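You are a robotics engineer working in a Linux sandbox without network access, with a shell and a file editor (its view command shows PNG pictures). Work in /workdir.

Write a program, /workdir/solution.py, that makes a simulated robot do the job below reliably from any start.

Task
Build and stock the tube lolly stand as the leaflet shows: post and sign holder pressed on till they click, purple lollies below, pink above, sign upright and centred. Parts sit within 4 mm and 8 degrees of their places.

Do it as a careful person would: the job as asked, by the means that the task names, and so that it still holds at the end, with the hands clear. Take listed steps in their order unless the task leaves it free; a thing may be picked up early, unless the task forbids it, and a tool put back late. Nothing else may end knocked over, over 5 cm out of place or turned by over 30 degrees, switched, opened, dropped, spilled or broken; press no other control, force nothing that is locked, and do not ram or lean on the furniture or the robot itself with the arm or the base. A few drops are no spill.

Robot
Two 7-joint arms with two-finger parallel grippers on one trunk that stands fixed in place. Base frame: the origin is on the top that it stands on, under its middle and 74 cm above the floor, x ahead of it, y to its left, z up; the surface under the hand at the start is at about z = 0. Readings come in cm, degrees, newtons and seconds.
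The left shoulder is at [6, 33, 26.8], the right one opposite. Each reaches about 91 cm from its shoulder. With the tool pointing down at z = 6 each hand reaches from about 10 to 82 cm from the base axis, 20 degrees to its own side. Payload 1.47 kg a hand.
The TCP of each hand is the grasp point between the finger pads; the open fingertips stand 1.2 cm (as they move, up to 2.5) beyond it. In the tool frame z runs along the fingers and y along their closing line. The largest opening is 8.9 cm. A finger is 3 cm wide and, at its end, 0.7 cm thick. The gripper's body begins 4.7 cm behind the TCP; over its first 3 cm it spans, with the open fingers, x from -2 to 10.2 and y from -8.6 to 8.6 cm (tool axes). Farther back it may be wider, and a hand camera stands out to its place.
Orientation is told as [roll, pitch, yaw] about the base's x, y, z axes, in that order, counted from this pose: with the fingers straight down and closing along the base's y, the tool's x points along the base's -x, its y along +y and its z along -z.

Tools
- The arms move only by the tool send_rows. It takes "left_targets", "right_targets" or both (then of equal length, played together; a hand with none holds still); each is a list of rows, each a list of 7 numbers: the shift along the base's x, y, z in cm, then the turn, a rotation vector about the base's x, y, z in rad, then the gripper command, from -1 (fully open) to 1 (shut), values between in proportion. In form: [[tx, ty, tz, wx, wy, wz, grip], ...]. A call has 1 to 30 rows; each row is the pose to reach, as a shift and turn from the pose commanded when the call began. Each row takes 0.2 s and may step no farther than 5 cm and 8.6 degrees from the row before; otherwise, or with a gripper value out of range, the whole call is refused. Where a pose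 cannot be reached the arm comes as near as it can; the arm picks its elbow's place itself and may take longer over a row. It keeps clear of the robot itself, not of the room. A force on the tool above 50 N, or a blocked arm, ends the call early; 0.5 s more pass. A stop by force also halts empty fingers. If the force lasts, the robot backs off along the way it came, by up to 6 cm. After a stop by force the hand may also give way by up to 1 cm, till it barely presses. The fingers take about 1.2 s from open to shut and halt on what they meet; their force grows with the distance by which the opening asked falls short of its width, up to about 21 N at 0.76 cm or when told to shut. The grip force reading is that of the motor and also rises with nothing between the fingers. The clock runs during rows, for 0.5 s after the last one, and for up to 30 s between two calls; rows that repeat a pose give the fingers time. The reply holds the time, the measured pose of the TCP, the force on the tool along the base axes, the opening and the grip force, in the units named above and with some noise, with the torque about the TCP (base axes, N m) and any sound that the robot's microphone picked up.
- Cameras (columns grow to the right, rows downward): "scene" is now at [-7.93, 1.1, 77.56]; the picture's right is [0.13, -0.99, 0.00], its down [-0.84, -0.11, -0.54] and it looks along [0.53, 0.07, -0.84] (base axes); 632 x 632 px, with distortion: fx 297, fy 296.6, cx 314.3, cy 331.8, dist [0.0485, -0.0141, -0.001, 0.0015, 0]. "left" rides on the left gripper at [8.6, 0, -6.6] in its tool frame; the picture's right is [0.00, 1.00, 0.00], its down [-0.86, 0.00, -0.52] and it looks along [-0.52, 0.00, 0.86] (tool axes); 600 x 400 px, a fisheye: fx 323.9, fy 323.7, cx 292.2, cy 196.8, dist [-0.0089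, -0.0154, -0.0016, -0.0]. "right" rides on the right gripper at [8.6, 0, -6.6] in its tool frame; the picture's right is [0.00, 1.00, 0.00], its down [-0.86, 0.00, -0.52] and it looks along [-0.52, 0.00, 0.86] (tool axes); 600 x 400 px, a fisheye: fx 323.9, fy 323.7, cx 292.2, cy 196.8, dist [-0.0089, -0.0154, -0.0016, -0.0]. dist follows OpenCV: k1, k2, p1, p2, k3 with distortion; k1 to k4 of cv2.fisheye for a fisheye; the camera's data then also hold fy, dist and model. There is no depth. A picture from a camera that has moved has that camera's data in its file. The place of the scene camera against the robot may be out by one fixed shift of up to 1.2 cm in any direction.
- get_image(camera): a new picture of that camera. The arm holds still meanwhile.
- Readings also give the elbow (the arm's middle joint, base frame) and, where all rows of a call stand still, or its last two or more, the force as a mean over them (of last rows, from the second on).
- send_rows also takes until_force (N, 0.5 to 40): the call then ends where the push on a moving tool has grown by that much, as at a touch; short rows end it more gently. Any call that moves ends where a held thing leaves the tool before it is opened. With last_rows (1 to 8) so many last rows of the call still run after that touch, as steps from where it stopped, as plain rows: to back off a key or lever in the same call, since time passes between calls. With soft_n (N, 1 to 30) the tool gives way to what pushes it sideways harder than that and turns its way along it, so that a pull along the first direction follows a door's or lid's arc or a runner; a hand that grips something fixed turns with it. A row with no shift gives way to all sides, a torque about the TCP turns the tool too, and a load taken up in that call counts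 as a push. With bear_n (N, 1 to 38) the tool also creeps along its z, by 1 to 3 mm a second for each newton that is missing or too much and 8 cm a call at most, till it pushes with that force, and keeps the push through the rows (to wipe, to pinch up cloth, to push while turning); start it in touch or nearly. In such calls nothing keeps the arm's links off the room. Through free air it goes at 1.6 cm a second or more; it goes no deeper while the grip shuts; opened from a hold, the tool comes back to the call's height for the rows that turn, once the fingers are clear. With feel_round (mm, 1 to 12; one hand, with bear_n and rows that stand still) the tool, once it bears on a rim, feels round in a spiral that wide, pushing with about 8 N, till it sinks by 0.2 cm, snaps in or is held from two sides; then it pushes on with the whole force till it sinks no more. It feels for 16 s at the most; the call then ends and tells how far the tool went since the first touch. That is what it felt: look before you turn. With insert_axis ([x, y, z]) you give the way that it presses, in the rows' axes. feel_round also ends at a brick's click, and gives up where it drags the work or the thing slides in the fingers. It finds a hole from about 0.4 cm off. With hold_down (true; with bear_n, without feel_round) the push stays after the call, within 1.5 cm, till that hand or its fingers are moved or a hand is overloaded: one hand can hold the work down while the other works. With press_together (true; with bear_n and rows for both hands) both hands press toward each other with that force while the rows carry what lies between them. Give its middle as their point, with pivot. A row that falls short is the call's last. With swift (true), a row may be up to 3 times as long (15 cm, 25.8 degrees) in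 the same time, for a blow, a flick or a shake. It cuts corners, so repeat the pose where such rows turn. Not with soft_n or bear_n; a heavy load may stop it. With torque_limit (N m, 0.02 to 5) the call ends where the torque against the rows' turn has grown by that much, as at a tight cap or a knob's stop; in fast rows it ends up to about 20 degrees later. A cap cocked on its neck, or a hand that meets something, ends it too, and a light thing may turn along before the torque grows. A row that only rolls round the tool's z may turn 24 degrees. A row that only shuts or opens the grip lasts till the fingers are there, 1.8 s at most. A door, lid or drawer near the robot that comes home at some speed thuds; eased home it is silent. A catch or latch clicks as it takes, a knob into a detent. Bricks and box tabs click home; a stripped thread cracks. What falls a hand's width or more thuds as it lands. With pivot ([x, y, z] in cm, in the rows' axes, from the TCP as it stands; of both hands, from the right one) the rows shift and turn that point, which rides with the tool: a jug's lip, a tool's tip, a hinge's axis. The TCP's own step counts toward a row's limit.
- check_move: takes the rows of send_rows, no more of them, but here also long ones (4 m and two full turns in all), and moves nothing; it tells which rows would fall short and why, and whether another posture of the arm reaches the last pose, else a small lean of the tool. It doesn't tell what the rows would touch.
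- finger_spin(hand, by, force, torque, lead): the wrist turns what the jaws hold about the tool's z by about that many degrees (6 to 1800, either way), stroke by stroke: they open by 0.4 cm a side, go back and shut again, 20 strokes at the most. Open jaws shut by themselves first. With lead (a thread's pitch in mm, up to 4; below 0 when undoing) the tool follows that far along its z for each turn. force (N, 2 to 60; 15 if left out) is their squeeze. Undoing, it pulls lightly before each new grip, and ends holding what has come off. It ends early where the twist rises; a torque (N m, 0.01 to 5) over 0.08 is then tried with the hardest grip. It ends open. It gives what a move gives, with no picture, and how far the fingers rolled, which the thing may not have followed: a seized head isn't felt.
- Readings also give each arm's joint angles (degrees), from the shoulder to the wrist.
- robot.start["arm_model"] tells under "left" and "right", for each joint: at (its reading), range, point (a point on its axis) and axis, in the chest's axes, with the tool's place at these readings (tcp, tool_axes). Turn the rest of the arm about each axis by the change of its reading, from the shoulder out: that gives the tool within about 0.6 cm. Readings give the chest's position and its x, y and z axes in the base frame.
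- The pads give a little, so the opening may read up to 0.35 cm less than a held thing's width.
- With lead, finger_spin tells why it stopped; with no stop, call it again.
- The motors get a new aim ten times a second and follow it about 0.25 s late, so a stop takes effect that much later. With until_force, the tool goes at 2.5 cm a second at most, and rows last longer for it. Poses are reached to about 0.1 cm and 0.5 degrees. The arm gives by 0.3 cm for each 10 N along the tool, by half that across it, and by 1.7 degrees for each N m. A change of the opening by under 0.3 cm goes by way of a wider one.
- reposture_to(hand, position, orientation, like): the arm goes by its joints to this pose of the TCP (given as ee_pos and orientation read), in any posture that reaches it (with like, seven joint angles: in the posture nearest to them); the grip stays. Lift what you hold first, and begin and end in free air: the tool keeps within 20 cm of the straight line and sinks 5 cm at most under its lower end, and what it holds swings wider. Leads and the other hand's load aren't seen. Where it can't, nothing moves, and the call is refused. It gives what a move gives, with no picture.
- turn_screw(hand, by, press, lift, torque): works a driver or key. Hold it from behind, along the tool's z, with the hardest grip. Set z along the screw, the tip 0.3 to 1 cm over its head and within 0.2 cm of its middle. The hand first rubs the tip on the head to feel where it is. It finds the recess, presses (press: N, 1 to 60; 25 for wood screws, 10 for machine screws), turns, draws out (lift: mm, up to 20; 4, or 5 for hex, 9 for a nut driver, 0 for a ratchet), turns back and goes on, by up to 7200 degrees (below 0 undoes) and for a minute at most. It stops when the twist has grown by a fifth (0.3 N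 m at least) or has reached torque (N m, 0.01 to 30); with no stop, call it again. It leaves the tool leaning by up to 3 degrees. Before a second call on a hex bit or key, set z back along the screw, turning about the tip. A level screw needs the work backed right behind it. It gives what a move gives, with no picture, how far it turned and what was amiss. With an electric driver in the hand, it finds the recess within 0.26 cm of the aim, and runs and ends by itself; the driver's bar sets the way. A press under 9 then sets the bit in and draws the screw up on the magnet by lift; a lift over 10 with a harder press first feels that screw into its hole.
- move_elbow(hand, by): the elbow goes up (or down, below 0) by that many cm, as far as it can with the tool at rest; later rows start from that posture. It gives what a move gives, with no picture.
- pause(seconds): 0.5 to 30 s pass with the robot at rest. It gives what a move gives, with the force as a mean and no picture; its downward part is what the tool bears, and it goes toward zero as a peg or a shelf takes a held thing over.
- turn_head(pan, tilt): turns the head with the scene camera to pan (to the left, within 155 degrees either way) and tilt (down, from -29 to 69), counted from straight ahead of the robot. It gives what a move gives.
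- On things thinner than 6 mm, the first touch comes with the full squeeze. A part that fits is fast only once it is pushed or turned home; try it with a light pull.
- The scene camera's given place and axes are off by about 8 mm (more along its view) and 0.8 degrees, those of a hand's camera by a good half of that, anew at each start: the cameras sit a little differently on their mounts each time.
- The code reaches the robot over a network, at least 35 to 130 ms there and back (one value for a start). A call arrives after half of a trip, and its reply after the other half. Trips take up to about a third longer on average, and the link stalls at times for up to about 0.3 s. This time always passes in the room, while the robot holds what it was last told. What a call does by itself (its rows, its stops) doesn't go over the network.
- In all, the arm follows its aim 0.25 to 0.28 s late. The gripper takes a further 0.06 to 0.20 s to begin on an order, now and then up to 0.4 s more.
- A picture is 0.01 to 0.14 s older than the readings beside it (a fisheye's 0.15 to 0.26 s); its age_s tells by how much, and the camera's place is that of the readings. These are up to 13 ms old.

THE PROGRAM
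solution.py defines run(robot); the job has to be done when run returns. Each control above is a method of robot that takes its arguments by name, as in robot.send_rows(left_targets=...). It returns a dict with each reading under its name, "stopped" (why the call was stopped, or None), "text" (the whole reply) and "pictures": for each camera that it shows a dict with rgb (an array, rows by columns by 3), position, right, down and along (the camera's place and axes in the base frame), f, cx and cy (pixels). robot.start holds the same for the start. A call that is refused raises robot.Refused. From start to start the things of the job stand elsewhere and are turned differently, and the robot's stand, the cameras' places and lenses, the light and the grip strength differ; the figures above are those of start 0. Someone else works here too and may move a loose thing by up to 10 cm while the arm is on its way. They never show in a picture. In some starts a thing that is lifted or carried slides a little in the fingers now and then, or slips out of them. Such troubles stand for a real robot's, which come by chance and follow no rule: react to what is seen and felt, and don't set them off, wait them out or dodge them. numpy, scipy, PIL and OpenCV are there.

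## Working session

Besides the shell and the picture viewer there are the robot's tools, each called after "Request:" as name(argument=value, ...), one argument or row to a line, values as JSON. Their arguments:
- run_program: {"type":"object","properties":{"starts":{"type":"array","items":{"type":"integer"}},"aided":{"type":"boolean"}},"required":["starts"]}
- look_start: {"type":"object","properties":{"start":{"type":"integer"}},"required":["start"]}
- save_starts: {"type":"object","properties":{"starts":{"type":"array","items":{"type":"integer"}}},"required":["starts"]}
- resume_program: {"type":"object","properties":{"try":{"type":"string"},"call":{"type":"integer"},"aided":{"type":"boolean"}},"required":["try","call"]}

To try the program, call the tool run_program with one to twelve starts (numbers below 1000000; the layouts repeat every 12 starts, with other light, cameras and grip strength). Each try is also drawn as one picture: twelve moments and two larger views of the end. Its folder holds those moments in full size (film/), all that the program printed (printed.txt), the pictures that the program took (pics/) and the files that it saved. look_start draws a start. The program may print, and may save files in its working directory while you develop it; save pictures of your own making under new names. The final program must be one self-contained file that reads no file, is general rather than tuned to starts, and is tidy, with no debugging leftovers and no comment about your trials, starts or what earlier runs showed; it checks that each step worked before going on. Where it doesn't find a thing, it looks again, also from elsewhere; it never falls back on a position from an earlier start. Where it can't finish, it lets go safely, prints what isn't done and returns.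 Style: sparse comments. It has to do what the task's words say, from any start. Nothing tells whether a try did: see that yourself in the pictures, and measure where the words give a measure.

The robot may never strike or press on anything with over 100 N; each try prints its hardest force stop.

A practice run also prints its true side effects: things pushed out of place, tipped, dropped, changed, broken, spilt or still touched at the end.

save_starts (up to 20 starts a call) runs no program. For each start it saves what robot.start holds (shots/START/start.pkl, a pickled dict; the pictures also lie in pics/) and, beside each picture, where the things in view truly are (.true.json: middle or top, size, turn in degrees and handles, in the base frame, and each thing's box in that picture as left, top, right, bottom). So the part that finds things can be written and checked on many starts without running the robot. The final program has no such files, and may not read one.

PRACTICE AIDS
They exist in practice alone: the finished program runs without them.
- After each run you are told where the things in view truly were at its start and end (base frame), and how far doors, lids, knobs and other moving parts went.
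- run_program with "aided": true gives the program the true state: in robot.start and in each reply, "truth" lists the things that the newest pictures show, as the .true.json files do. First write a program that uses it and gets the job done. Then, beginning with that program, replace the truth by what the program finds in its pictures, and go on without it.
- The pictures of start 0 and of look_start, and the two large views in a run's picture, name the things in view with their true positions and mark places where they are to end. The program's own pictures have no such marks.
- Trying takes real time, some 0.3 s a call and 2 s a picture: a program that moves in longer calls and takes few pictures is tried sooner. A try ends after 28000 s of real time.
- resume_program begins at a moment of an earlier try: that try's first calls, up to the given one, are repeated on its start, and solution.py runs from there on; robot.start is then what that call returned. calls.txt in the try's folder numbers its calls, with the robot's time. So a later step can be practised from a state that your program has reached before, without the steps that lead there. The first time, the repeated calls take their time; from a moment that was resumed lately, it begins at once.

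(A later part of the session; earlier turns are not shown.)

```bash
cd /workdir && cat build.sh && wc -l src/* dev/*.py && cat src/a_geom.py src/a2_solid.py src/b_parts.py
```

```text
#!/bin/bash
# build.sh [extra files...]
cd /workdir
cat src/a_geom.py src/a2_solid.py $(ls src/[b-z]*.py) "$@" > solution.py
python3 -m py_compile solution.py && wc -l solution.py
   114 src/a2_solid.py
    84 src/a_geom.py
    60 src/b_parts.py
   267 src/c_vision.py
   200 src/c_zsearch.py
   122 src/d_motion.py
   295 src/e_arm.py
   121 src/f_plan.py
   381 src/g_job.py
    82 dev/b1.py
    32 dev/base0.py
     7 dev/calls.py
    56 dev/dims.py
    38 dev/fake.py
    36 dev/kin0.py
    98 dev/lib.py
    90 dev/rec.py
    48 dev/v0.py
  2131 total
"""Builds and stocks the tube lolly stand in the leaflet's order. Lengths in cm, base frame."""
import functools
import itertools
import time

import cv2
import numpy as np
from scipy.spatial.distance import cdist
from scipy.spatial.transform import Rotation

HANDS = ("left", "right")
UP = np.array([0.0, 0.0, 1.0])
TOOL_DOWN = np.diag([-1.0, 1.0, -1.0])


# ---------------------------------------------------------------- geometry

def unit(v):
    return v / np.maximum(np.linalg.norm(v, axis=-1, keepdims=True), 1e-9)


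def turn(axis, degrees):
    c, s = np.cos(np.radians(degrees)), np.sin(np.radians(degrees))
    i, j = {"x": (1, 2), "y": (2, 0), "z": (0, 1)}[axis]
    m = np.eye(3)
    m[i, i], m[i, j], m[j, i], m[j, j] = c, -s, s, c
    return m


def frame(position=(0, 0, 0), rotation=None):
    m = np.eye(4)
    m[:3, 3] = position
    if rotation is not None:
        m[:3, :3] = rotation
    return m


def upright(x, y, z, yaw=0.0):
    return frame((x, y, z), turn("z", yaw))


def twist(v):
    """Frame from a shift and a rotation vector in degrees."""
    return frame(v[:3], cv2.Rodrigues(np.radians(np.asarray(v[3:], float)))[0])


def inverse(m):
    return np.linalg.inv(m)


def apply(m, points):
    return np.asarray(points, float) @ m[:3, :3].T + m[:3, 3]


def shifted(m, by):
    return frame(m[:3, 3] + np.asarray(by, float), m[:3, :3])


def rotvec(rotation):
    return Rotation.from_matrix(rotation).as_rotvec()


def yaw_of(m):
    return np.degrees(np.arctan2(m[1, 0], m[0, 0]))


def lean_of(m):
    return np.degrees(np.arccos(np.clip(m[2, 2], -1, 1)))


def wrap(angle, period=360.0):
    return (angle + period / 2) % period - period / 2


def gap(a, b):
    """Distance and angle between two frames."""
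    return (np.linalg.norm(a[:3, 3] - b[:3, 3]),
            np.degrees(np.linalg.norm(rotvec(a[:3, :3] @ b[:3, :3].T))))


def between(a, b, t):
    w = rotvec(b[:3, :3] @ a[:3, :3].T)
    return frame(a[:3, 3] + t * (b[:3, 3] - a[:3, 3]), cv2.Rodrigues(w * t)[0] @ a[:3, :3])



def axes_along(z, towards_x=(1.0, 0.013, 0.007)):
    z = unit(np.asarray(z, float))
    y = unit(np.cross(z, towards_x))
    return np.column_stack([np.cross(y, z), y, z])


def line_points(middle, axis, half, spacing):
    """Rows of point, tangent and point again along a straight edge."""
    reach = half - 0.12
    steps = np.linspace(-reach, reach, 2 + int(2 * reach / spacing) if reach > 0.05 else 0)[:, None]
    tangent = np.eye(3)[axis] + 0 * steps
    return np.stack([middle + steps * tangent, tangent, middle + steps * tangent], 1)


@functools.cache
def fixed_edges(half, round_, bevel, spacing):
    if not round_:
        return np.vstack([line_points(np.insert(signs, axis, 0) * half, axis, half[axis], spacing)
                          for axis in range(3) for signs in itertools.product((-1, 1), repeat=2)])
    angle = np.linspace(0, 2 * np.pi, max(16, int(2 * np.pi * half[0] / spacing)), endpoint=False)
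    out = np.c_[np.cos(angle), np.sin(angle), 0 * angle]
    rims = [(half[0] * out + end * half[2] * UP, bevel * (end > 0) * (out + UP)) for end in (-1, 1)]
    return np.vstack([np.stack([rim, np.cross(UP, out), rim - cut], 1) for rim, cut in rims])


class Solid:
    """A box, or a cylinder about its own z whose top may be bevelled."""

    def __init__(self, pose, half, round_=False, paint=None, bevel=0.0):
        self.centre, self.axes = pose[:3, 3], pose[:3, :3]
        self.pose, self.half, self.round, self.paint, self.bevel = pose, np.asarray(half, float), round_, paint, bevel

    def moved(self, m):
        return Solid(m @ self.pose, self.half, self.round, self.paint, self.bevel)

    def local(self, points):
        return (points - self.centre) @ self.axes

    def distance(self, points):
        p = np.abs(self.local(points)).T
        d = np.array([np.hypot(p[0], p[1]) - self.half[0], p[2] - self.half[2]] if self.round else
                     [p[i] - self.half[i] for i in range(3)])
        return (np.sqrt((np.maximum(d, 0) ** 2).sum(0)) + np.minimum(d.max(0), 0)).T

    def hit(self, eye, rays, slack=0.0):
        """Range at which rays meet the solid, inf where they miss."""
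        o, d, half = self.local(eye), self.axes.T @ rays.T + 1e-9, self.half + slack
        middle, span = -o[:, None] / d, np.abs(half[:, None] / d)
        if self.round:
            level = d[0] ** 2 + d[1] ** 2
            middle[:2] = -(o[:2] @ d[:2]) / level
            chord = middle[0] ** 2 - (o[:2] @ o[:2] - half[0] ** 2) / level
            span[:2] = np.sign(chord) * np.sqrt(np.abs(chord))
        enter, leave = (middle - span).max(0), (middle + span).min(0)
        return np.where((enter < leave) & (leave > 0), enter, np.inf)

    def upness(self, points):
        """Upward part of the surface's normal at points on it."""
        p = self.local(points)
        face = (np.abs(p) - self.half).argmax(1)
        normal = np.eye(3)[face] * np.sign(p)
        if self.round:
            side = np.hypot(p[:, 0], p[:, 1]) - self.half[0] > np.abs(p[:, 2]) - self.half[2]
            normal = np.where(side[:, None], unit(p * (1, 1, 0)), np.sign(p) * UP)
        return normal @ self.axes[2]

    def edges(self, eye, spacing):
        """Points and tangents along the edges and the outline, and the points as a bevel leaves them."""
        rows, o = [fixed_edges(tuple(self.half), self.round, self.bevel, spacing)], self.local(eye)
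        if self.round and np.hypot(o[0], o[1]) > self.half[0]:
            for side in (-1, 1):
                a = np.arctan2(o[1], o[0]) + side * np.arccos(self.half[0] / np.hypot(o[0], o[1]))
                rows.append(line_points(self.half[0] * np.array([np.cos(a), np.sin(a), 0]), 2, self.half[2], spacing))
        rows = np.vstack(rows) @ self.axes.T
        return rows[:, 0] + self.centre, rows[:, 1], rows[:, 2] + self.centre


def box(length, width, bottom, top, paint=None, x=0.0, y=0.0):
    return Solid(frame((x, y, (bottom + top) / 2)), (length / 2, width / 2, (top - bottom) / 2), False, paint)


def cylinder(radius, bottom, top, paint=None, x=0.0, y=0.0, bevel=0.0):
    return Solid(frame((x, y, (bottom + top) / 2)), (radius, radius, (top - bottom) / 2), True, paint, bevel)


def rod(a, b, radius):
    a, b = np.asarray(a, float), np.asarray(b, float)
    return Solid(frame((a + b) / 2, axes_along(b - a)), (radius, radius, np.linalg.norm(b - a) / 2), True)


def distance_to(solids, points):
    return np.min([s.distance(points) for s in solids], 0)


def in_line(solids, eye, rays):
    """The solids that the rays come near."""
    if not solids or not len(rays):
        return []
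    towards = np.array([s.centre for s in solids]) - eye
    sizes = np.linalg.norm([s.half for s in solids], axis=1) + 0.3
    along = np.maximum((towards @ rays.T).max(1), 0)
    return [s for s, near in zip(solids, (towards ** 2).sum(1) - along ** 2 < sizes ** 2) if near]


def first_hit(solids, eye, rays):
    """Index of the solid that each ray meets first (-1 for none), and how far the surface there faces up."""
    ranges = np.array([s.hit(eye, rays) for s in solids])
    index, upness = np.where(np.isfinite(ranges.min(0)), ranges.argmin(0), -1), np.zeros(len(rays))
    for i in set(index) - {-1}:
        rows = index == i
        upness[rows] = solids[i].upness(eye + rays[rows] * ranges[i, rows, None])
    return index, upness

# ---------------------------------------------------------------- the things

LOLLIES = ("purple", "pink")
FIXTURES = ("leaflet", "tray", "block")
STOCK = {"leaflet": 1, "foot": 1, "tier": 1, "post": 1, "sign": 1, "tray": 2, "block": 1, "purple": 4, "pink": 4, "holder": 1}
FOOT_CUPS = [6.6 * turn("z", a)[:2, 0] for a in (0, 90, 180, 270)]
TIER_CUPS = [4.1 * turn("z", a)[:2, 0] for a in (45, 135, 225, 315)]


def cups(places, bottom, top):
    return [s for x, y in places
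            for s in (cylinder(1.41, bottom, top, "teal", x, y), cylinder(1.2, top, top + 0.004, "hole", x, y))]


def lolly(colour):
    return [cylinder(1.07, 5.25, 8.0, colour, bevel=0.07), cylinder(1.07, 0.0, 5.25)]


SHAPES = {
    "foot": [cylinder(8.5, 0, 1.8, "teal"), box(2.64, 2.23, 1.8, 3.8, "teal"), box(1.68, 1.18, 3.8, 3.804, "hole")]
    + cups(FOOT_CUPS, 1.8, 3.2),
    "tier": [cylinder(5.66, 0, 0.4, "teal"), box(2.46, 2.05, 0.4, 2.4, "teal"), box(1.34, 0.88, 2.4, 2.404, "hole")]
    + cups(TIER_CUPS, 0.4, 1.8),
    "post": [box(1.6, 1.1, 0, 1.8, "teal"), cylinder(1.2, 1.8, 2.7, "teal"), cylinder(1.03, 2.7, 10.3, "teal"),
             cylinder(1.3, 10.3, 10.6, "teal"), box(1.25, 0.83, 10.6, 14.65, "teal")],
    "holder": [box(2.0, 1.6, 0, 1.97, "cream"), cylinder(0.6, 1.97, 5.8, "cream"), box(4.0, 1.18, 5.8, 7.8, "cream")],
    "sign": [box(11, 0.004, *span, "teal", y=y) for span in ((4.02, 9), (0, 2.0)) for y in (-0.15, 0.15)] + [box(11, 0.296, 0, 9)],
    "purple": lolly("purple"),
    "pink": lolly("pink"),
    "leaflet": [Solid(frame((7.0, 0, 13.3), turn("y", 27.8)), (0.15, 21, 15), False, "paper")],
    "tray": [box(13.75, 13.75, 0, 0.4, "wood")]
    + [box(13.75, 0.4, 0.4, 2.2, "wood", y=6.68).moved(upright(0, 0, 0, yaw)) for yaw in (0, 90, 180, 270)],
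    "block": [box(13, 6, 0, 0.8, "wood"), box(3.7, 3.3, 0.8, 2.6, "wood", x=-3.5), box(1.2, 0.8, 0.8, 2.3, "wood", x=3.5)],
    "rest": [box(8, 5, 0, 0.6, "wood"), box(8, 2.0, 0.6, 2.0, "wood")],
    "unseen": [box(200, 200, 0, 17), box(60, 200, 0, 27, x=76)],
}
SHAPES.update({"foot plate": SHAPES["foot"][:1], "tier plate": SHAPES["tier"][:1]})


class Part:
    def __init__(self, kind, pose, seat=None):
        self.kind, self.pose, self.seat, self.lost = kind, pose, seat, False

    def solids(self):
        return [s.moved(self.pose) for s in SHAPES[self.kind] if s.paint != "hole"]


TRUNK = [cylinder(4.8, 0, 5.5), cylinder(3.6, 5.5, 9), box(17.5, 5.4, 8.6, 11, x=-1.9),
         rod((-1, 0, 10), (-13, 0, 70), 2.0), box(14, 16, 66, 86, x=-10)]


def finger_solids(tool, width):
    tip, half = fingertip(width), width / 2
    return [s.moved(tool) for side in (-1, 1) for s in (
        box(3.1, 0.7, tip - 4.3, tip, y=side * (half + 0.35)),
        box(2.0, 0.6, tip - 4.3, tip - 1.0, y=side * (half + 1.0)),
        box(2.8, 2.0, tip - 5.6, tip - 3.7, y=side * (half + 1.0)),
        box(2.8, 5.0, -6.5, tip - 4.9, y=side * (half + 2.5)))]
```

```bash
cd /workdir && cat src/d_motion.py src/e_arm.py
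```

```text
# ---------------------------------------------------------------- robot model

CAMERA_AT = np.array([8.6, 0.0, -6.6])
CAMERA_PITCH = 31.2


def tool_axes(yaw, pitch=0.0):
    """Tool whose camera faces `yaw`; a positive pitch swings the fingers back towards the camera."""
    return turn("z", yaw) @ turn("y", pitch) @ TOOL_DOWN


def viewpoint(target, yaw, pitch, distance):
    """Tool pose from which the hand camera has `target` in the middle of its picture."""
    axes = tool_axes(yaw, pitch)
    along = axes @ turn("y", -CAMERA_PITCH)[:, 2]
    return frame(np.asarray(target, float) - distance * along - axes @ CAMERA_AT, axes)


def fingertip(width):
    """How far the fingertips stand beyond the TCP."""
    return np.sqrt(5.5 ** 2 - (width / 2 - 0.9) ** 2) - 3.0


def gripper_balls(width):
    """The gripper as balls (x, y, z, radius) in the tool frame."""
    tip, half = fingertip(width), width / 2
    knee = np.array([np.interp(width, [0, 4.5, 8.9], v) for v in ([4.4, 6.4, 7.8], [-4.2, -5.1, -6.6])])
    root = np.array([half + 1.1, tip - 4.5])
    balls = []
    for side in (-1, 1):
        balls += [(x, side * (half + 0.35), tip - z, 0.36) for x in (-1.2, -0.6, 0, 0.6, 1.2) for z in (0.35, 0.9)]
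        balls += [(x, side * (half + 0.65), tip - z, 0.68) for x in (-0.95, 0, 0.95) for z in (1.65, 2.6, 3.6)]
        for t in np.linspace(0, 1, 5):
            y, z = root + t * (knee - root)
            balls += [(x * (1 - t), side * y, z, 0.95) for x in (-0.7, 0.7)]
    balls += [(x, y, -6.0, 1.5) for x in (-1, 1) for y in (-4, -2, 0, 2, 4)]
    balls += [(0, y, -8.8, 3.2) for y in (-2.4, 0, 2.4)]
    balls += [(0, y, -12.5, 3.9) for y in (-1.4, 1.4)]
    balls += [(0, 0, -17, 5.2), (-3.8, 0, -9, 2.3), (-3.8, 0, -11, 2.3), (6, 0, -10.5, 1.5)]
    balls += [(9.0, y, -7.8, 2.1) for y in (-0.8, 0.8)]
    return np.array(balls)


class Chain:
    """Kinematics of one arm, for batches of joint angles in degrees."""

    # Balls round the right arm's links when it points straight up: link, place from the shoulder, radius.
    LINKS = np.array(
        [(1, 0, 0, 0, 5.5), (2, 0, 7, 0, 5.3), (2, 0, 8, 6, 4.7), (2, 0, 6.5, 12, 4.9), (2, 0, 1.5, 14, 5),
         (2, 0, 0, 19, 4.8), (3, 2, 0, 24, 5), (3, 5.2, 0, 29.3, 5.5), (4, 5.2, -7, 29.3, 5.2), (4, 2, -8, 35, 4.5),
         (4, -1, -6.5, 40, 4.7), (4, -2.5, -1.5, 42, 4.8), (4, -2.5, 0, 47, 4.5), (5, -2.5, 0, 52, 4.5),
         (5, -2.5, 3, 57, 4.6), (5, -2.5, 5.5, 63.5, 4.6), (6, -2.5, -1, 63.5, 4.8), (6, -10.1, 0, 62, 4.8),
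         (6, -10.1, 0, 67, 4.5)])

    def __init__(self, start, hand):
        model, chest = start["arm_model"][hand], np.array(start["chest position"], float)
        self.at, self.limits = np.array(model["at"], float), np.array(model["range"], float)
        self.points, self.axes = np.array(model["point"]) + chest, unit(np.array(model["axis"], float))
        self.cross = np.array([np.cross(np.eye(3), a) for a in self.axes])
        self.tool = frame(np.array(model["tcp"]) + chest, Rotation.from_matrix(np.array(model["tool_axes"]).T).as_matrix())
        self.shoulder, self.sense = self.points[0], np.sign(self.axes[0, 2])
        stretched = self.links(np.zeros((1, 7)))[0]
        self.ball_link = self.LINKS[:, 0].astype(int) - 1
        self.ball_at = np.array([inverse(stretched[j]) @ np.r_[self.shoulder + b[1:4] * (1, self.sense, 1), 1]
                                 for j, b in zip(self.ball_link, self.LINKS)])

    def links(self, q):
        angle = np.radians(q - self.at)[..., None, None]
        rotation = np.eye(3) + np.sin(angle) * self.cross + (1 - np.cos(angle)) * (self.cross @ self.cross)
        m = np.zeros((len(q), 7, 4, 4))
        m[..., :3, :3], m[..., 3, 3] = rotation, 1
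        m[..., :3, 3] = self.points - np.einsum("njab,jb->nja", rotation, self.points)
        for j in range(1, 7):
            m[:, j] = m[:, j - 1] @ m[:, j]
        return m

    def forward(self, q):
        return self.links(np.atleast_2d(q))[:, 6] @ self.tool

    def balls(self, q, tool_balls):
        """Centres of the links' balls and of the balls that ride on the tool."""
        m = self.links(q)
        tool = m[:, 6] @ self.tool
        return (np.einsum("nbij,bj->nbi", m[:, self.ball_link], self.ball_at)[..., :3],
                np.einsum("nij,bj->nbi", tool[:, :3, :3], tool_balls[:, :3]) + tool[:, None, :3, 3])

    def solve(self, poses, seed=None):
        """Elbow-up joint angles for tool poses, and which of them are reached inside the limits."""
        poses = np.asarray(poses).reshape(-1, 4, 4)
        if seed is None:
            q = np.tile([0.0, -10, 0, 110, 0, 70, 0], (len(poses), 1))
            wrist = poses[:, :3, 3] - 22 * poses[:, :3, 2] - self.shoulder
            q[:, 0] = self.sense * np.degrees(np.arctan2(wrist[:, 1], wrist[:, 0]))
            spin = np.swapaxes(self.forward(q)[:, :3, :3], 1, 2) @ poses[:, :3, :3]
            roll = np.arctan2(spin[:, 1, 0] - spin[:, 0, 1], spin[:, 0, 0] + spin[:, 1, 1])
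            q[:, 6] = np.degrees(roll) * np.sign(self.axes[6] @ self.tool[:3, 2])
        else:
            q = np.broadcast_to(seed, (len(poses), 7)).copy()
        miss, busy = np.ones(len(q)), np.arange(len(q))
        for _ in range(40):
            m = self.links(q[busy])
            tool = m[:, 6] @ self.tool
            error = np.c_[(poses[busy, :3, 3] - tool[:, :3, 3]) / 30,
                          rotvec(poses[busy, :3, :3] @ np.swapaxes(tool[:, :3, :3], 1, 2))]
            axes = np.einsum("njab,jb->nja", m[..., :3, :3], self.axes)
            pivots = np.einsum("njab,jb->nja", m[..., :3, :3], self.points) + m[..., :3, 3]
            jac = np.concatenate([np.cross(axes, tool[:, None, :3, 3] - pivots) / 30, axes], 2)
            if seed is None:
                jac[:, 2] = 0
            step = jac @ np.linalg.solve(np.swapaxes(jac, 1, 2) @ jac + 2e-4 * np.eye(6), error[..., None])
            step = np.degrees(step[..., 0])
            miss[busy] = np.linalg.norm(error, axis=1)
            q[busy] += step * np.minimum(1, 25 / (np.abs(step).max(1, keepdims=True) + 1e-9))
            busy = busy[miss[busy] > 3e-4]
            if not len(busy):
                break
        if seed is None:
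            q[:, [0, 4, 6]] = wrap(q[:, [0, 4, 6]])
        inside = ((q > self.limits[:, 0] + 5) & (q < self.limits[:, 1] - 5)).all(1)
        return q, inside & (miss < 2e-3)



# ---------------------------------------------------------------- moving

class Setback(Exception):
    """A step went wrong; the state of things has to be looked at again."""


class Table:
    """The things found so far, and the room round them."""

    def __init__(self):
        self.parts, self.columns = [Part("unseen", np.eye(4))], []
        self.right, self.left, self.back = -47.5, 55.0, 66.0

    def all(self, kind):
        return [p for p in self.parts if p.kind == kind]

    def one(self, kind):
        if not self.all(kind):
            raise Setback(f"the {kind} was not found")
        return self.all(kind)[0]

    def move(self, part, pose):
        """What is seated on a part moves with it."""
        for other in self.parts:
            if other.seat and other.seat.base == part.kind:
                self.move(other, pose @ inverse(part.pose) @ other.pose)
        part.pose = pose

    def solids(self, but=()):
        return [s for p in self.parts if p not in but and not p.lost for s in p.solids()]

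    def walls(self):
        """Whatever lies beyond the table's edges counts as wall."""
        return [box(300, 100, 0, 150, y=self.right - 50), box(300, 100, 0, 150, y=self.left + 50),
                box(100, 300, 0, 150, x=self.back + 50)]


def least_gap(solids, centres, radii, enough=8.0):
    """For each row of balls, its distance from the nearest solid."""
    least = np.full(len(centres), enough)
    for solid in solids:
        rough = np.abs(centres - solid.pose[:3, 3]) - np.abs(solid.pose[:3, :3]) @ solid.half
        rows, balls = np.nonzero(rough.max(-1) - radii < least[:, None])
        np.minimum.at(least, rows, solid.distance(centres[rows, balls]) - radii[balls])
    return least


def outline_points(kind):
    points = np.vstack([s.edges(np.array([40.0, 3, 5]), 1.5)[0] for s in SHAPES[kind] if s.paint != "hole"])
    return points[np.unique(np.round(points / 0.8), axis=0, return_index=True)[1]]


class Link:
    """Calls the robot and keeps its latest readings."""

    def __init__(self, robot):
        self.robot, self.state, self.snaps = robot, robot.start, 0

    def call(self, name, **arguments):
        try:
            reply = getattr(self.robot, name)(**arguments)
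        except self.robot.Refused as why:
            raise Setback(f"{name} was refused: {why}")
        if "clock" in reply:
            self.state = reply
            self.snaps += any(sound in str(reply.get("heard")) for sound in ("snap", "click"))
        return reply


class Arm:
    WIDEST, CRUISE = 8.9, 10.0
    TUCKED = np.array([160.0, 0, -160, 80, 0, 115, 0])  # a rest with the shoulder's bulge turned outward

    def __init__(self, link, hand, table):
        self.link, self.hand, self.table = link, hand, table
        self.chain, self.camera = Chain(link.state, hand), Camera()
        self.other, self.grip, self.held, self.hold, self.shunned = None, -1.0, None, None, []
        self.rest = frame((41, self.chain.shoulder[1], 40), tool_axes(180))
        table.columns.append(cylinder(5, 0, 31, None, *self.chain.shoulder[:2]))

    def reading(self, name):
        return np.array(self.link.state[f"{self.hand}_{name}"], float)

    @property
    def tool(self):
        return frame(self.reading("ee_pos"),
                     Rotation.from_euler("xyz", self.reading("orientation"), degrees=True).as_matrix() @ TOOL_DOWN)

    @property
    def joints(self):
        return self.reading("joint angles")

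    @property
    def width(self):
        return float(self.reading("width"))

    def load(self):
        """The held part as balls in the tool frame."""
        points = apply(self.hold, outline_points(self.held.kind)) if self.held else np.zeros((0, 3))
        return np.c_[points, np.full(len(points), 0.1)]

    def hand_balls(self):
        return np.vstack([gripper_balls(self.width), self.load()])

    def body(self, tucked=False):
        """The arm's links and gripper as ball centres and radii."""
        balls = self.hand_balls()
        links, tool = self.chain.balls((self.TUCKED if tucked else self.joints)[None], balls)
        return np.vstack([links[0], tool[0]]), np.r_[Chain.LINKS[:, 4], balls[:, 3]]

    def tool_gap(self, poses, balls, but=(), floor=-0.3):
        """Room round the gripper at these poses. Fingertips may come nearer to things than the rest."""
        poses = np.asarray(poses).reshape(-1, 4, 4)
        centres = np.einsum("nij,bj->nbi", poses[:, :3, :3], balls[:, :3]) + poses[:, None, :3, 3]
        radii = balls[:, 3] + 0.25 * np.maximum(balls[:, 3] - 0.7, 0)
        room = self.table.solids((*but, self.held)) + self.table.walls() + TRUNK
        return np.minimum(least_gap(room, centres, radii), (centres[..., 2] - radii).min(1) - floor)

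    def link_gap(self, q, balls, other_tucked=False):
        """Room round the links at these joint angles, and between this arm and itself or the other."""
        links, tool = self.chain.balls(q, balls)
        radii = Chain.LINKS[:, 4]
        least = least_gap(self.table.solids([self.held]) + TRUNK, links[:, 5:], radii[5:]) - 1
        least = np.minimum(least, least_gap(self.table.walls(), links[:, 4:], radii[4:]))
        least = np.minimum(least, (links[:, 5:, 2] - radii[5:]).min(1) - 1)
        big = (balls[:, 3] > 0.9) | (np.arange(len(balls)) % 4 == 0)
        outer, outer_radii = np.concatenate([links[:, 15:], tool[:, big]], 1), np.r_[radii[15:], balls[big, 3]]
        least = np.minimum(least, least_gap(self.table.columns, outer, outer_radii) - 0.7)
        own = np.linalg.norm(outer[:, :, None] - links[:, None, :6], axis=-1) - outer_radii[:, None] - radii[:6]
        least = np.minimum(least, own.min((1, 2)) - 0.7)
        centres, sizes = self.other.body(other_tucked)
        keep = (sizes > 0.9) | (np.arange(len(sizes)) % 4 == 0)
        mine, my_radii = np.concatenate([links[:, 6:15], outer], 1), np.r_[radii[6:15], outer_radii]
        apart = cdist(mine.reshape(-1, 3), centres[keep]) - sizes[keep]
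        return np.minimum(least, (apart.min(1).reshape(len(q), -1) - my_radii).min(1) - 1.5)

    def rows(self, rows, **options):
        reply = self.link.call("send_rows", **{f"{self.hand}_targets": [[*map(float, r), self.grip] for r in rows]}, **options)
        self.check_hold(reply)
        return reply

    def check_hold(self, reply):
        if self.held:
            self.held.pose = self.tool @ self.hold
            if "left the tool" in str(reply["stopped"]) or self.width < 0.5 * self.held_width:
                part, self.held.lost = self.held, True
                self.open_to(self.held_width + 1.0)
                raise Setback(f"the {part.kind} slipped out of the fingers")

    def glide(self, goal, step=2.5, **options):
        """Straight to a pose. Returns why the move was stopped, if it was."""
        while True:
            start = self.tool
            distance, angle = gap(start, goal)
            count = max(1, int(np.ceil(max(distance / step, angle / min(7.5, 3 * step)))))
            whole = np.r_[goal[:3, 3] - start[:3, 3], rotvec(goal[:3, :3] @ start[:3, :3].T)]
            stopped = self.rows([whole * (i + 1) / count for i in range(min(count, 30))], **options)["stopped"]
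            if stopped or count <= 30 or gap(self.tool, goal)[0] > distance - 5 * step:
                return stopped

    def reach(self, goal, step=2.5, within=0.3, **options):
        """Straight to a pose through free air, and there to within so many cm."""
        for _ in range(4):
            distance, angle = gap(self.tool, goal)
            if distance < within and angle < 8 * within:
                return
            stopped = self.glide(goal, step, **options)
            if stopped:
                raise Setback(f"the {self.hand} hand was stopped on its way: {stopped}")
        distance, angle = gap(self.tool, goal)
        if distance > within + 0.15 or angle > 8 * within + 1:
            raise Setback(f"the {self.hand} hand fell short by {distance:.1f} cm and {angle:.0f} degrees")

    def bear(self, force, rows, **options):
        """Creep straight down till the tool bears with that force."""
        return self.rows([np.zeros(6)] * rows, bear_n=force, insert_axis=[0, 0, -1], **options)

    def open_to(self, width):
        self.held, self.grip = None, float(np.clip(1 - 2 * width / self.WIDEST, -1, 1))
        self.rows([np.zeros(6)] * 2)

    def shut(self):
        self.grip = 1.0
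        self.rows([np.zeros(6)])
        self.rows([np.zeros(6)] * 2)

    def take(self, part, hold):
        self.held, self.hold, self.held_width = part, hold, self.width
        part.pose, part.seat = self.tool @ hold, None

    def hop(self, q):
        """By the joints, in stretches short enough to stay near the straight line."""
        start = self.joints
        for pieces in range(1, 7):
            places = self.chain.forward(np.linspace(start, q, 6 * pieces + 1))[:, :3, 3]
            bows = np.vstack([places[i:i + 7] - np.linspace(places[i], places[i + 6], 7) for i in range(0, 6 * pieces, 6)])
            if np.linalg.norm(bows, axis=1).max() < 12 and bows[:, 2].min() > -3:
                break
        for stop in np.linspace(start, q, pieces + 1)[1:]:
            pose = self.chain.forward(stop)[0]
            angles = Rotation.from_matrix(pose[:3, :3] @ TOOL_DOWN).as_euler("xyz", degrees=True)
            try:
                reply = self.link.call("reposture_to", hand=self.hand, position=pose[:3, 3].tolist(),
                                       orientation=angles.tolist(), like=stop.tolist())
            except Setback:
                for q in np.linspace(self.joints, stop, 2 + int(np.abs(stop - self.joints).max() / 10))[1:]:
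                    self.reach(self.chain.forward(q)[0], within=1.0)
                continue
            self.check_hold(reply)
            if reply["stopped"] or gap(self.tool, pose)[0] > 2:
                raise Setback(f"the {self.hand} arm did not get to its posture: {reply['stopped']}")

    def is_near(self, goal):
        """Whether a short straight way leads to the goal, above the small things and with room."""
        (distance, angle), balls = gap(self.tool, goal), self.hand_balls()
        if distance > 15 or angle > 25 or abs(self.joints[2]) > 45:
            return False
        poses = [between(self.tool, goal, t) for t in np.linspace(0, 1, 8)]
        q, fine = self.chain.solve(poses, self.joints)
        return (fine.all() and min(apply(p, balls[:, :3])[:, 2].min() for p in poses) > self.CRUISE
                and min(self.tool_gap(poses, balls).min(), self.link_gap(q, balls).min()) > 1.5)

    def route(self, goal):
        """A way up, across by the joints and down to the goal that has room; None if there is none."""
        balls, here = self.hand_balls(), self.tool

        def room(q):
            return np.minimum(self.tool_gap(self.chain.forward(q), balls), self.link_gap(q, balls))

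        def climb(pose, seed):
            """Poses on the way up from a pose, straight or along the tool, with their joint angles."""
            found = []
            for way in (UP, -pose[:3, 2]) if pose[2, 2] > -0.97 else (UP,):
                poses = [shifted(pose, way * h) for h in range(0, 33, 2)]
                q, fine = self.chain.solve(poses, seed)
                gaps = room(q)
                fine = np.logical_and.accumulate(fine & (gaps > min(gaps[0] - 0.1, 0.8)))
                fine[0] |= seed is not None
                found += [(2 * i, poses[i], q[i], gaps[i]) for i in range(0, 17, 2) if fine[i]]
            return [f for f in found if apply(f[1], balls[:, :3])[:, 2].min() > self.CRUISE] or found

        def passage(*stops):
            legs = [np.linspace(a, b, 3 + int(np.abs(b - a)[:6].max() / 3 + abs(b - a)[6] / 12)) for a, b in zip(stops, stops[1:])]
            return room(np.vstack(legs)).min()

        pairs = sorted(itertools.product(climb(here, self.joints), climb(goal, None)),
                       key=lambda p: max(p[0][0], p[1][0]) + 0.3 * (p[0][0] + p[1][0]))
        best, least = None, min([1.0] + [max(p[k][3] for p in pairs) - 0.2 for k in (0, 1) if pairs])
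        for detour in (False, True):
            for a, b in pairs[::5] if detour else pairs:
                for via in self.detours(a[2], b[2]) if detour else [()]:
                    if least < min(a[3], b[3], 2.5) and passage(a[2], *via, b[2]) > least:
                        best, least = (a[1], [*via, b[2]]), passage(a[2], *via, b[2])
            if best:
                return best

    def detours(self, a, b):
        """Postures high over the table in which the arm can swing and the hand can roll."""
        for away in (36, 48):
            q = self.chain.solve(frame((*(self.chain.shoulder[:2] + (away, 0)), 42), tool_axes(180)))[0][0]
            for share in ((0.5,), (0.15, 0.85)):
                yield [np.r_[a[0] + t * (b[0] - a[0]), q[1:6], a[6] + t * (b[6] - a[6])] for t in share]
            yield [np.r_[q[:6], a[6]], np.r_[q[:6], b[6]]]

    def try_travel(self, goal, within=0.3):
        distance, angle = gap(self.tool, goal)
        if (distance > 0.5 or angle > 2) and not self.is_near(goal):
            route = self.route(goal)
            if route is None:
                return False
            self.reach(route[0], within=1.0)
            for q in route[1]:
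                self.hop(q)
        self.reach(goal, within=within, **({"until_force": 8} if self.held and goal[2, 3] < self.tool[2, 3] - 1 else {}))
        return True

    def travel(self, goal, within=0.3):
        """Go to a pose, if need be after the other arm has made way. False if there is no way."""
        return self.try_travel(goal, within) or self.other.try_travel(self.other.rest, 1.0) and self.try_travel(goal, within)

    def park(self):
        if not self.travel(self.rest, 1.0):
            raise Setback(f"there is no free way for the {self.hand} arm")
        if not self.held and self.grip > -1:
            self.open_to(self.WIDEST)

    def look(self):
        time.sleep(0.3)  # a picture is older than its readings, so let the arm settle
        picture = self.link.call("get_image", camera=self.hand)["pictures"][self.hand]
        centres, radii = self.other.body()
        limbs = [cylinder(r, z - r, z + r, None, x, y) for (x, y, z), r in zip(centres, radii) if r > 2]
        screens = finger_solids(self.tool, self.width) + finger_solids(self.other.tool, self.other.width)
        return View(picture, self.camera, screens + limbs + self.table.columns + TRUNK)
```

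```bash
cd /workdir && cat src/f_plan.py
```

```text
# ---------------------------------------------------------------- choosing grasps

# Height of the gripped spot, how far the fingertips go past it, the width there, and how the jaws stand to the part.
ACROSS, SIDEWAYS, ENDWISE = np.eye(3), turn("z", 90), turn("x", 90)
GRIPS = {
    "post": [(12.2, 1.3, 0.83, ACROSS), (8.6, 1.0, 2.06, ACROSS), (8.6, 1.0, 2.06, SIDEWAYS)],
    "tier": [(1.9, 0.8, 2.05, ACROSS)],
    "holder": [(6.9, 1.3, 1.4, ACROSS), (6.9, 1.3, 4.0, SIDEWAYS)],
    "sign": [(7.6, 1.4, 0.3, ACROSS)],
} | dict.fromkeys(LOLLIES, [(6.6, 1.3, 2.12, ACROSS)])
LYING_GRIPS = {
    "post": [(height, 1.0, 2.06, turn("z", yaw)) for height in (8.6, 5.0) for yaw in range(0, 180, 30)],
    "holder": [(3.9, 0.6, 1.2, SIDEWAYS), (3.9, 0.6, 1.2, ACROSS), (0.9, 0.6, 2.0, SIDEWAYS), (0.9, 0.6, 1.6, ACROSS)],
} | dict.fromkeys(LOLLIES, [(4.0, 1.3, 2.12, ACROSS), (1.2, 1.3, 2.12, ACROSS), (4.0, 0.9, 8.0, ENDWISE)])


class Grasp:
    """A way for one arm to take a part: the tool's pose in the part's frame, and the openings."""

    def __init__(self, arm, kind, grip, pitch, depth, cost):
        height, _, self.width, jaws = grip
        axes = jaws @ tool_axes(0, pitch)
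        self.arm, self.kind, self.cost = arm, kind, cost
        self.pose = frame(height * UP + axes[:, 2] * (depth - fingertip(self.width)), axes)
        self.opening = min(self.width + (0.6 if kind == "tier" else 1.6), Arm.WIDEST)


def grasps_of(arm, part):
    """A lying part is gripped aslant so that it can be stood up, or else from above."""
    kind, lying = part.kind, lean_of(part.pose) > 30
    for rank, grip in enumerate(GRIPS[kind] + LYING_GRIPS.get(kind, []) * int(lying)):
        if not lying:
            for pitch in (0, -15, 15, -30, 30, -45, 45, -60, 60):
                for less in (0, 0.6, 1.2)[:2 + (abs(pitch) > 40)]:
                    yield Grasp(arm, kind, grip, pitch, grip[1] - less, abs(pitch) / 15 + 0.2 * (pitch > 0) + 3 * rank + 2 * less)
        elif grip[3] is ENDWISE:
            yield Grasp(arm, kind, grip, 0, grip[1], 12)
        else:
            for pitch, bite in itertools.product((-45, 45, -30, 30, -60, 60, -90, 90, -120, 120), (1.3, 0.85, 0.55)):
                depth = (bite - 1.5 * abs(np.cos(np.radians(pitch)))) / abs(np.sin(np.radians(pitch)))
                yield Grasp(arm, kind, grip, pitch, depth, abs(abs(pitch) - 45) / 30 + min(rank, 2) + 3 * (1.3 - bite))


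def likenesses(kind):
    """Turns that leave a part as it is."""
    return [upright(0, 0, 0, yaw) for yaw in range(0, 360, 15 if kind in LOLLIES else 180)]


def backed(pose, by):
    return pose @ frame((0, 0, -by))


def pose_costs(arm, poses, opening, but):
    """What speaks against each tool pose: little room on the way in and out, joints near their limits, or a failure there."""
    balls = gripper_balls(opening)
    costs = np.full(len(poses), np.inf)
    gaps = np.array([8.0 * (p[2, 2] < -0.2 and (apply(p, balls[:, :3])[:, 2] - 1.25 * balls[:, 3]).min() > -0.05) for p in poses])
    own = [s for part in but for s in part.solids()]
    for by in (0, 2, 5):
        alive = np.nonzero(gaps > 0.25)[0]
        if len(alive):
            gaps[alive] = np.minimum(gaps[alive], arm.tool_gap([backed(poses[i], by) for i in alive], balls, but, -8))
    alive = [i for i in np.nonzero(gaps > 0.25)[0]
             if least_gap(own, apply(poses[i], balls[:, :3])[None], balls[:, 3] + 0.3 * (balls[:, 3] > 0.9))[0] > 0.05]
    if len(alive):
        ways = [[poses[i], backed(poses[i], 7), shifted(poses[i], 7 * UP)] for i in alive]
        q, fine = arm.chain.solve(ways)
        room = arm.link_gap(q, balls, other_tucked=True).reshape(-1, 3).min(1)
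        q, fine = q.reshape(-1, 3, 7), fine.reshape(-1, 3).all(1)
        fine &= (room > 0.1) & (np.ptp(q, axis=1).max(1) < 45)
        slack = np.minimum(q - arm.chain.limits[:, 0], arm.chain.limits[:, 1] - q).min((1, 2))
        roll, wrist = np.abs(q[..., 6]).max(1), np.abs(q[..., 5]).min(1)
        strain = ramp(-slack, -15, -5) + 2 * ramp(roll, 140, 170) + roll / 400 + 2 * ramp(-wrist, -30, -8)
        strain += 3 * ramp(np.abs(q[:, 0, 0]), 100, 140)
        strain += [6 * sum(np.less(gap(poses[i], failed), (8, 25)).all() for failed in arm.shunned) for i in alive]
        crowding = 4 * ramp(-gaps[alive], -1.5, -0.25) + ramp(-gaps[alive], -4, -1.5) + 2 * ramp(-room, -4, -0.5) + 4 * ramp(-room, -1, 0)
        stretch = np.linalg.norm([poses[i][:2, 3] - arm.chain.shoulder[:2] for i in alive], axis=1)
        across = -np.sign(arm.chain.shoulder[1]) * np.array([poses[i][1, 3] for i in alive])
        costs[alive] = np.where(fine, strain + crowding + 2 * ramp(stretch, 45, 75) + 3 * ramp(across, 3, 33), np.inf)
    return costs


def best_turn(arm, kind, places, in_part, opening, but):
    """The cheapest of the tool poses that hold a part at one of `places`: its cost, and the part's pose."""
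    turned = [place @ same for place in places for same in likenesses(kind)]
    costs = pose_costs(arm, [t @ in_part for t in turned], opening, but)
    return costs.min(), turned[costs.argmin()]


def plan_grasp(arms, part, goals, support=(), least=np.inf):
    """The grasp that suits both where a part is and where it has to go, if there is one that costs less than `least`."""
    best = None
    for grasp in sorted((g for arm in arms for g in grasps_of(arm, part)), key=lambda g: g.cost):
        if grasp.cost >= least:
            break
        cost, source = best_turn(grasp.arm, part.kind, [part.pose], grasp.pose, grasp.opening, [part])
        if grasp.cost + cost < least:
            cost += best_turn(grasp.arm, part.kind, goals, grasp.pose, grasp.width + 0.8, [part, *support])[0]
            if grasp.cost + cost < least:
                best, least = grasp, grasp.cost + cost
                best.part, best.source, best.total = part, source, least
    return best


def choose_viewpoint(arm, target, wishes, but=()):
    """Of the wishes (cost, yaw, pitch, distance), the best free pose with a clear sight of the target."""
    wishes = np.array(wishes, float)
    poses = np.array([viewpoint(target, *w[1:]) for w in wishes])
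    balls = arm.hand_balls()
    q, fine = arm.chain.solve(poses)
    room = np.minimum(arm.tool_gap(poses, balls), arm.link_gap(q, balls))
    eyes = poses[:, :3, :3] @ CAMERA_AT + poses[:, :3, 3]
    sight = target + unit(eyes - target)[:, None] * np.linspace(3.0, wishes[:, 3] - 6, 12).T[..., None]
    centres, radii = arm.other.body()
    clear = (cdist(sight.reshape(-1, 3), centres) - radii).min(1).reshape(len(q), -1).min(1)
    clear = np.minimum(clear, least_gap(arm.table.solids(but) + arm.table.columns + TRUNK, sight, np.zeros(12)))
    costs = wishes[:, 0] + 4 * ramp(-clear, -1.2, 0) + 2 * ramp(-room, -4, -2) + np.abs(q - arm.joints).max(1) / 250
    costs += 2 * ramp(-np.abs(q[:, 5]), -25, -8)
    return [poses[i] for i in np.argsort(costs) if fine[i] and room[i] > 2][:3]
```

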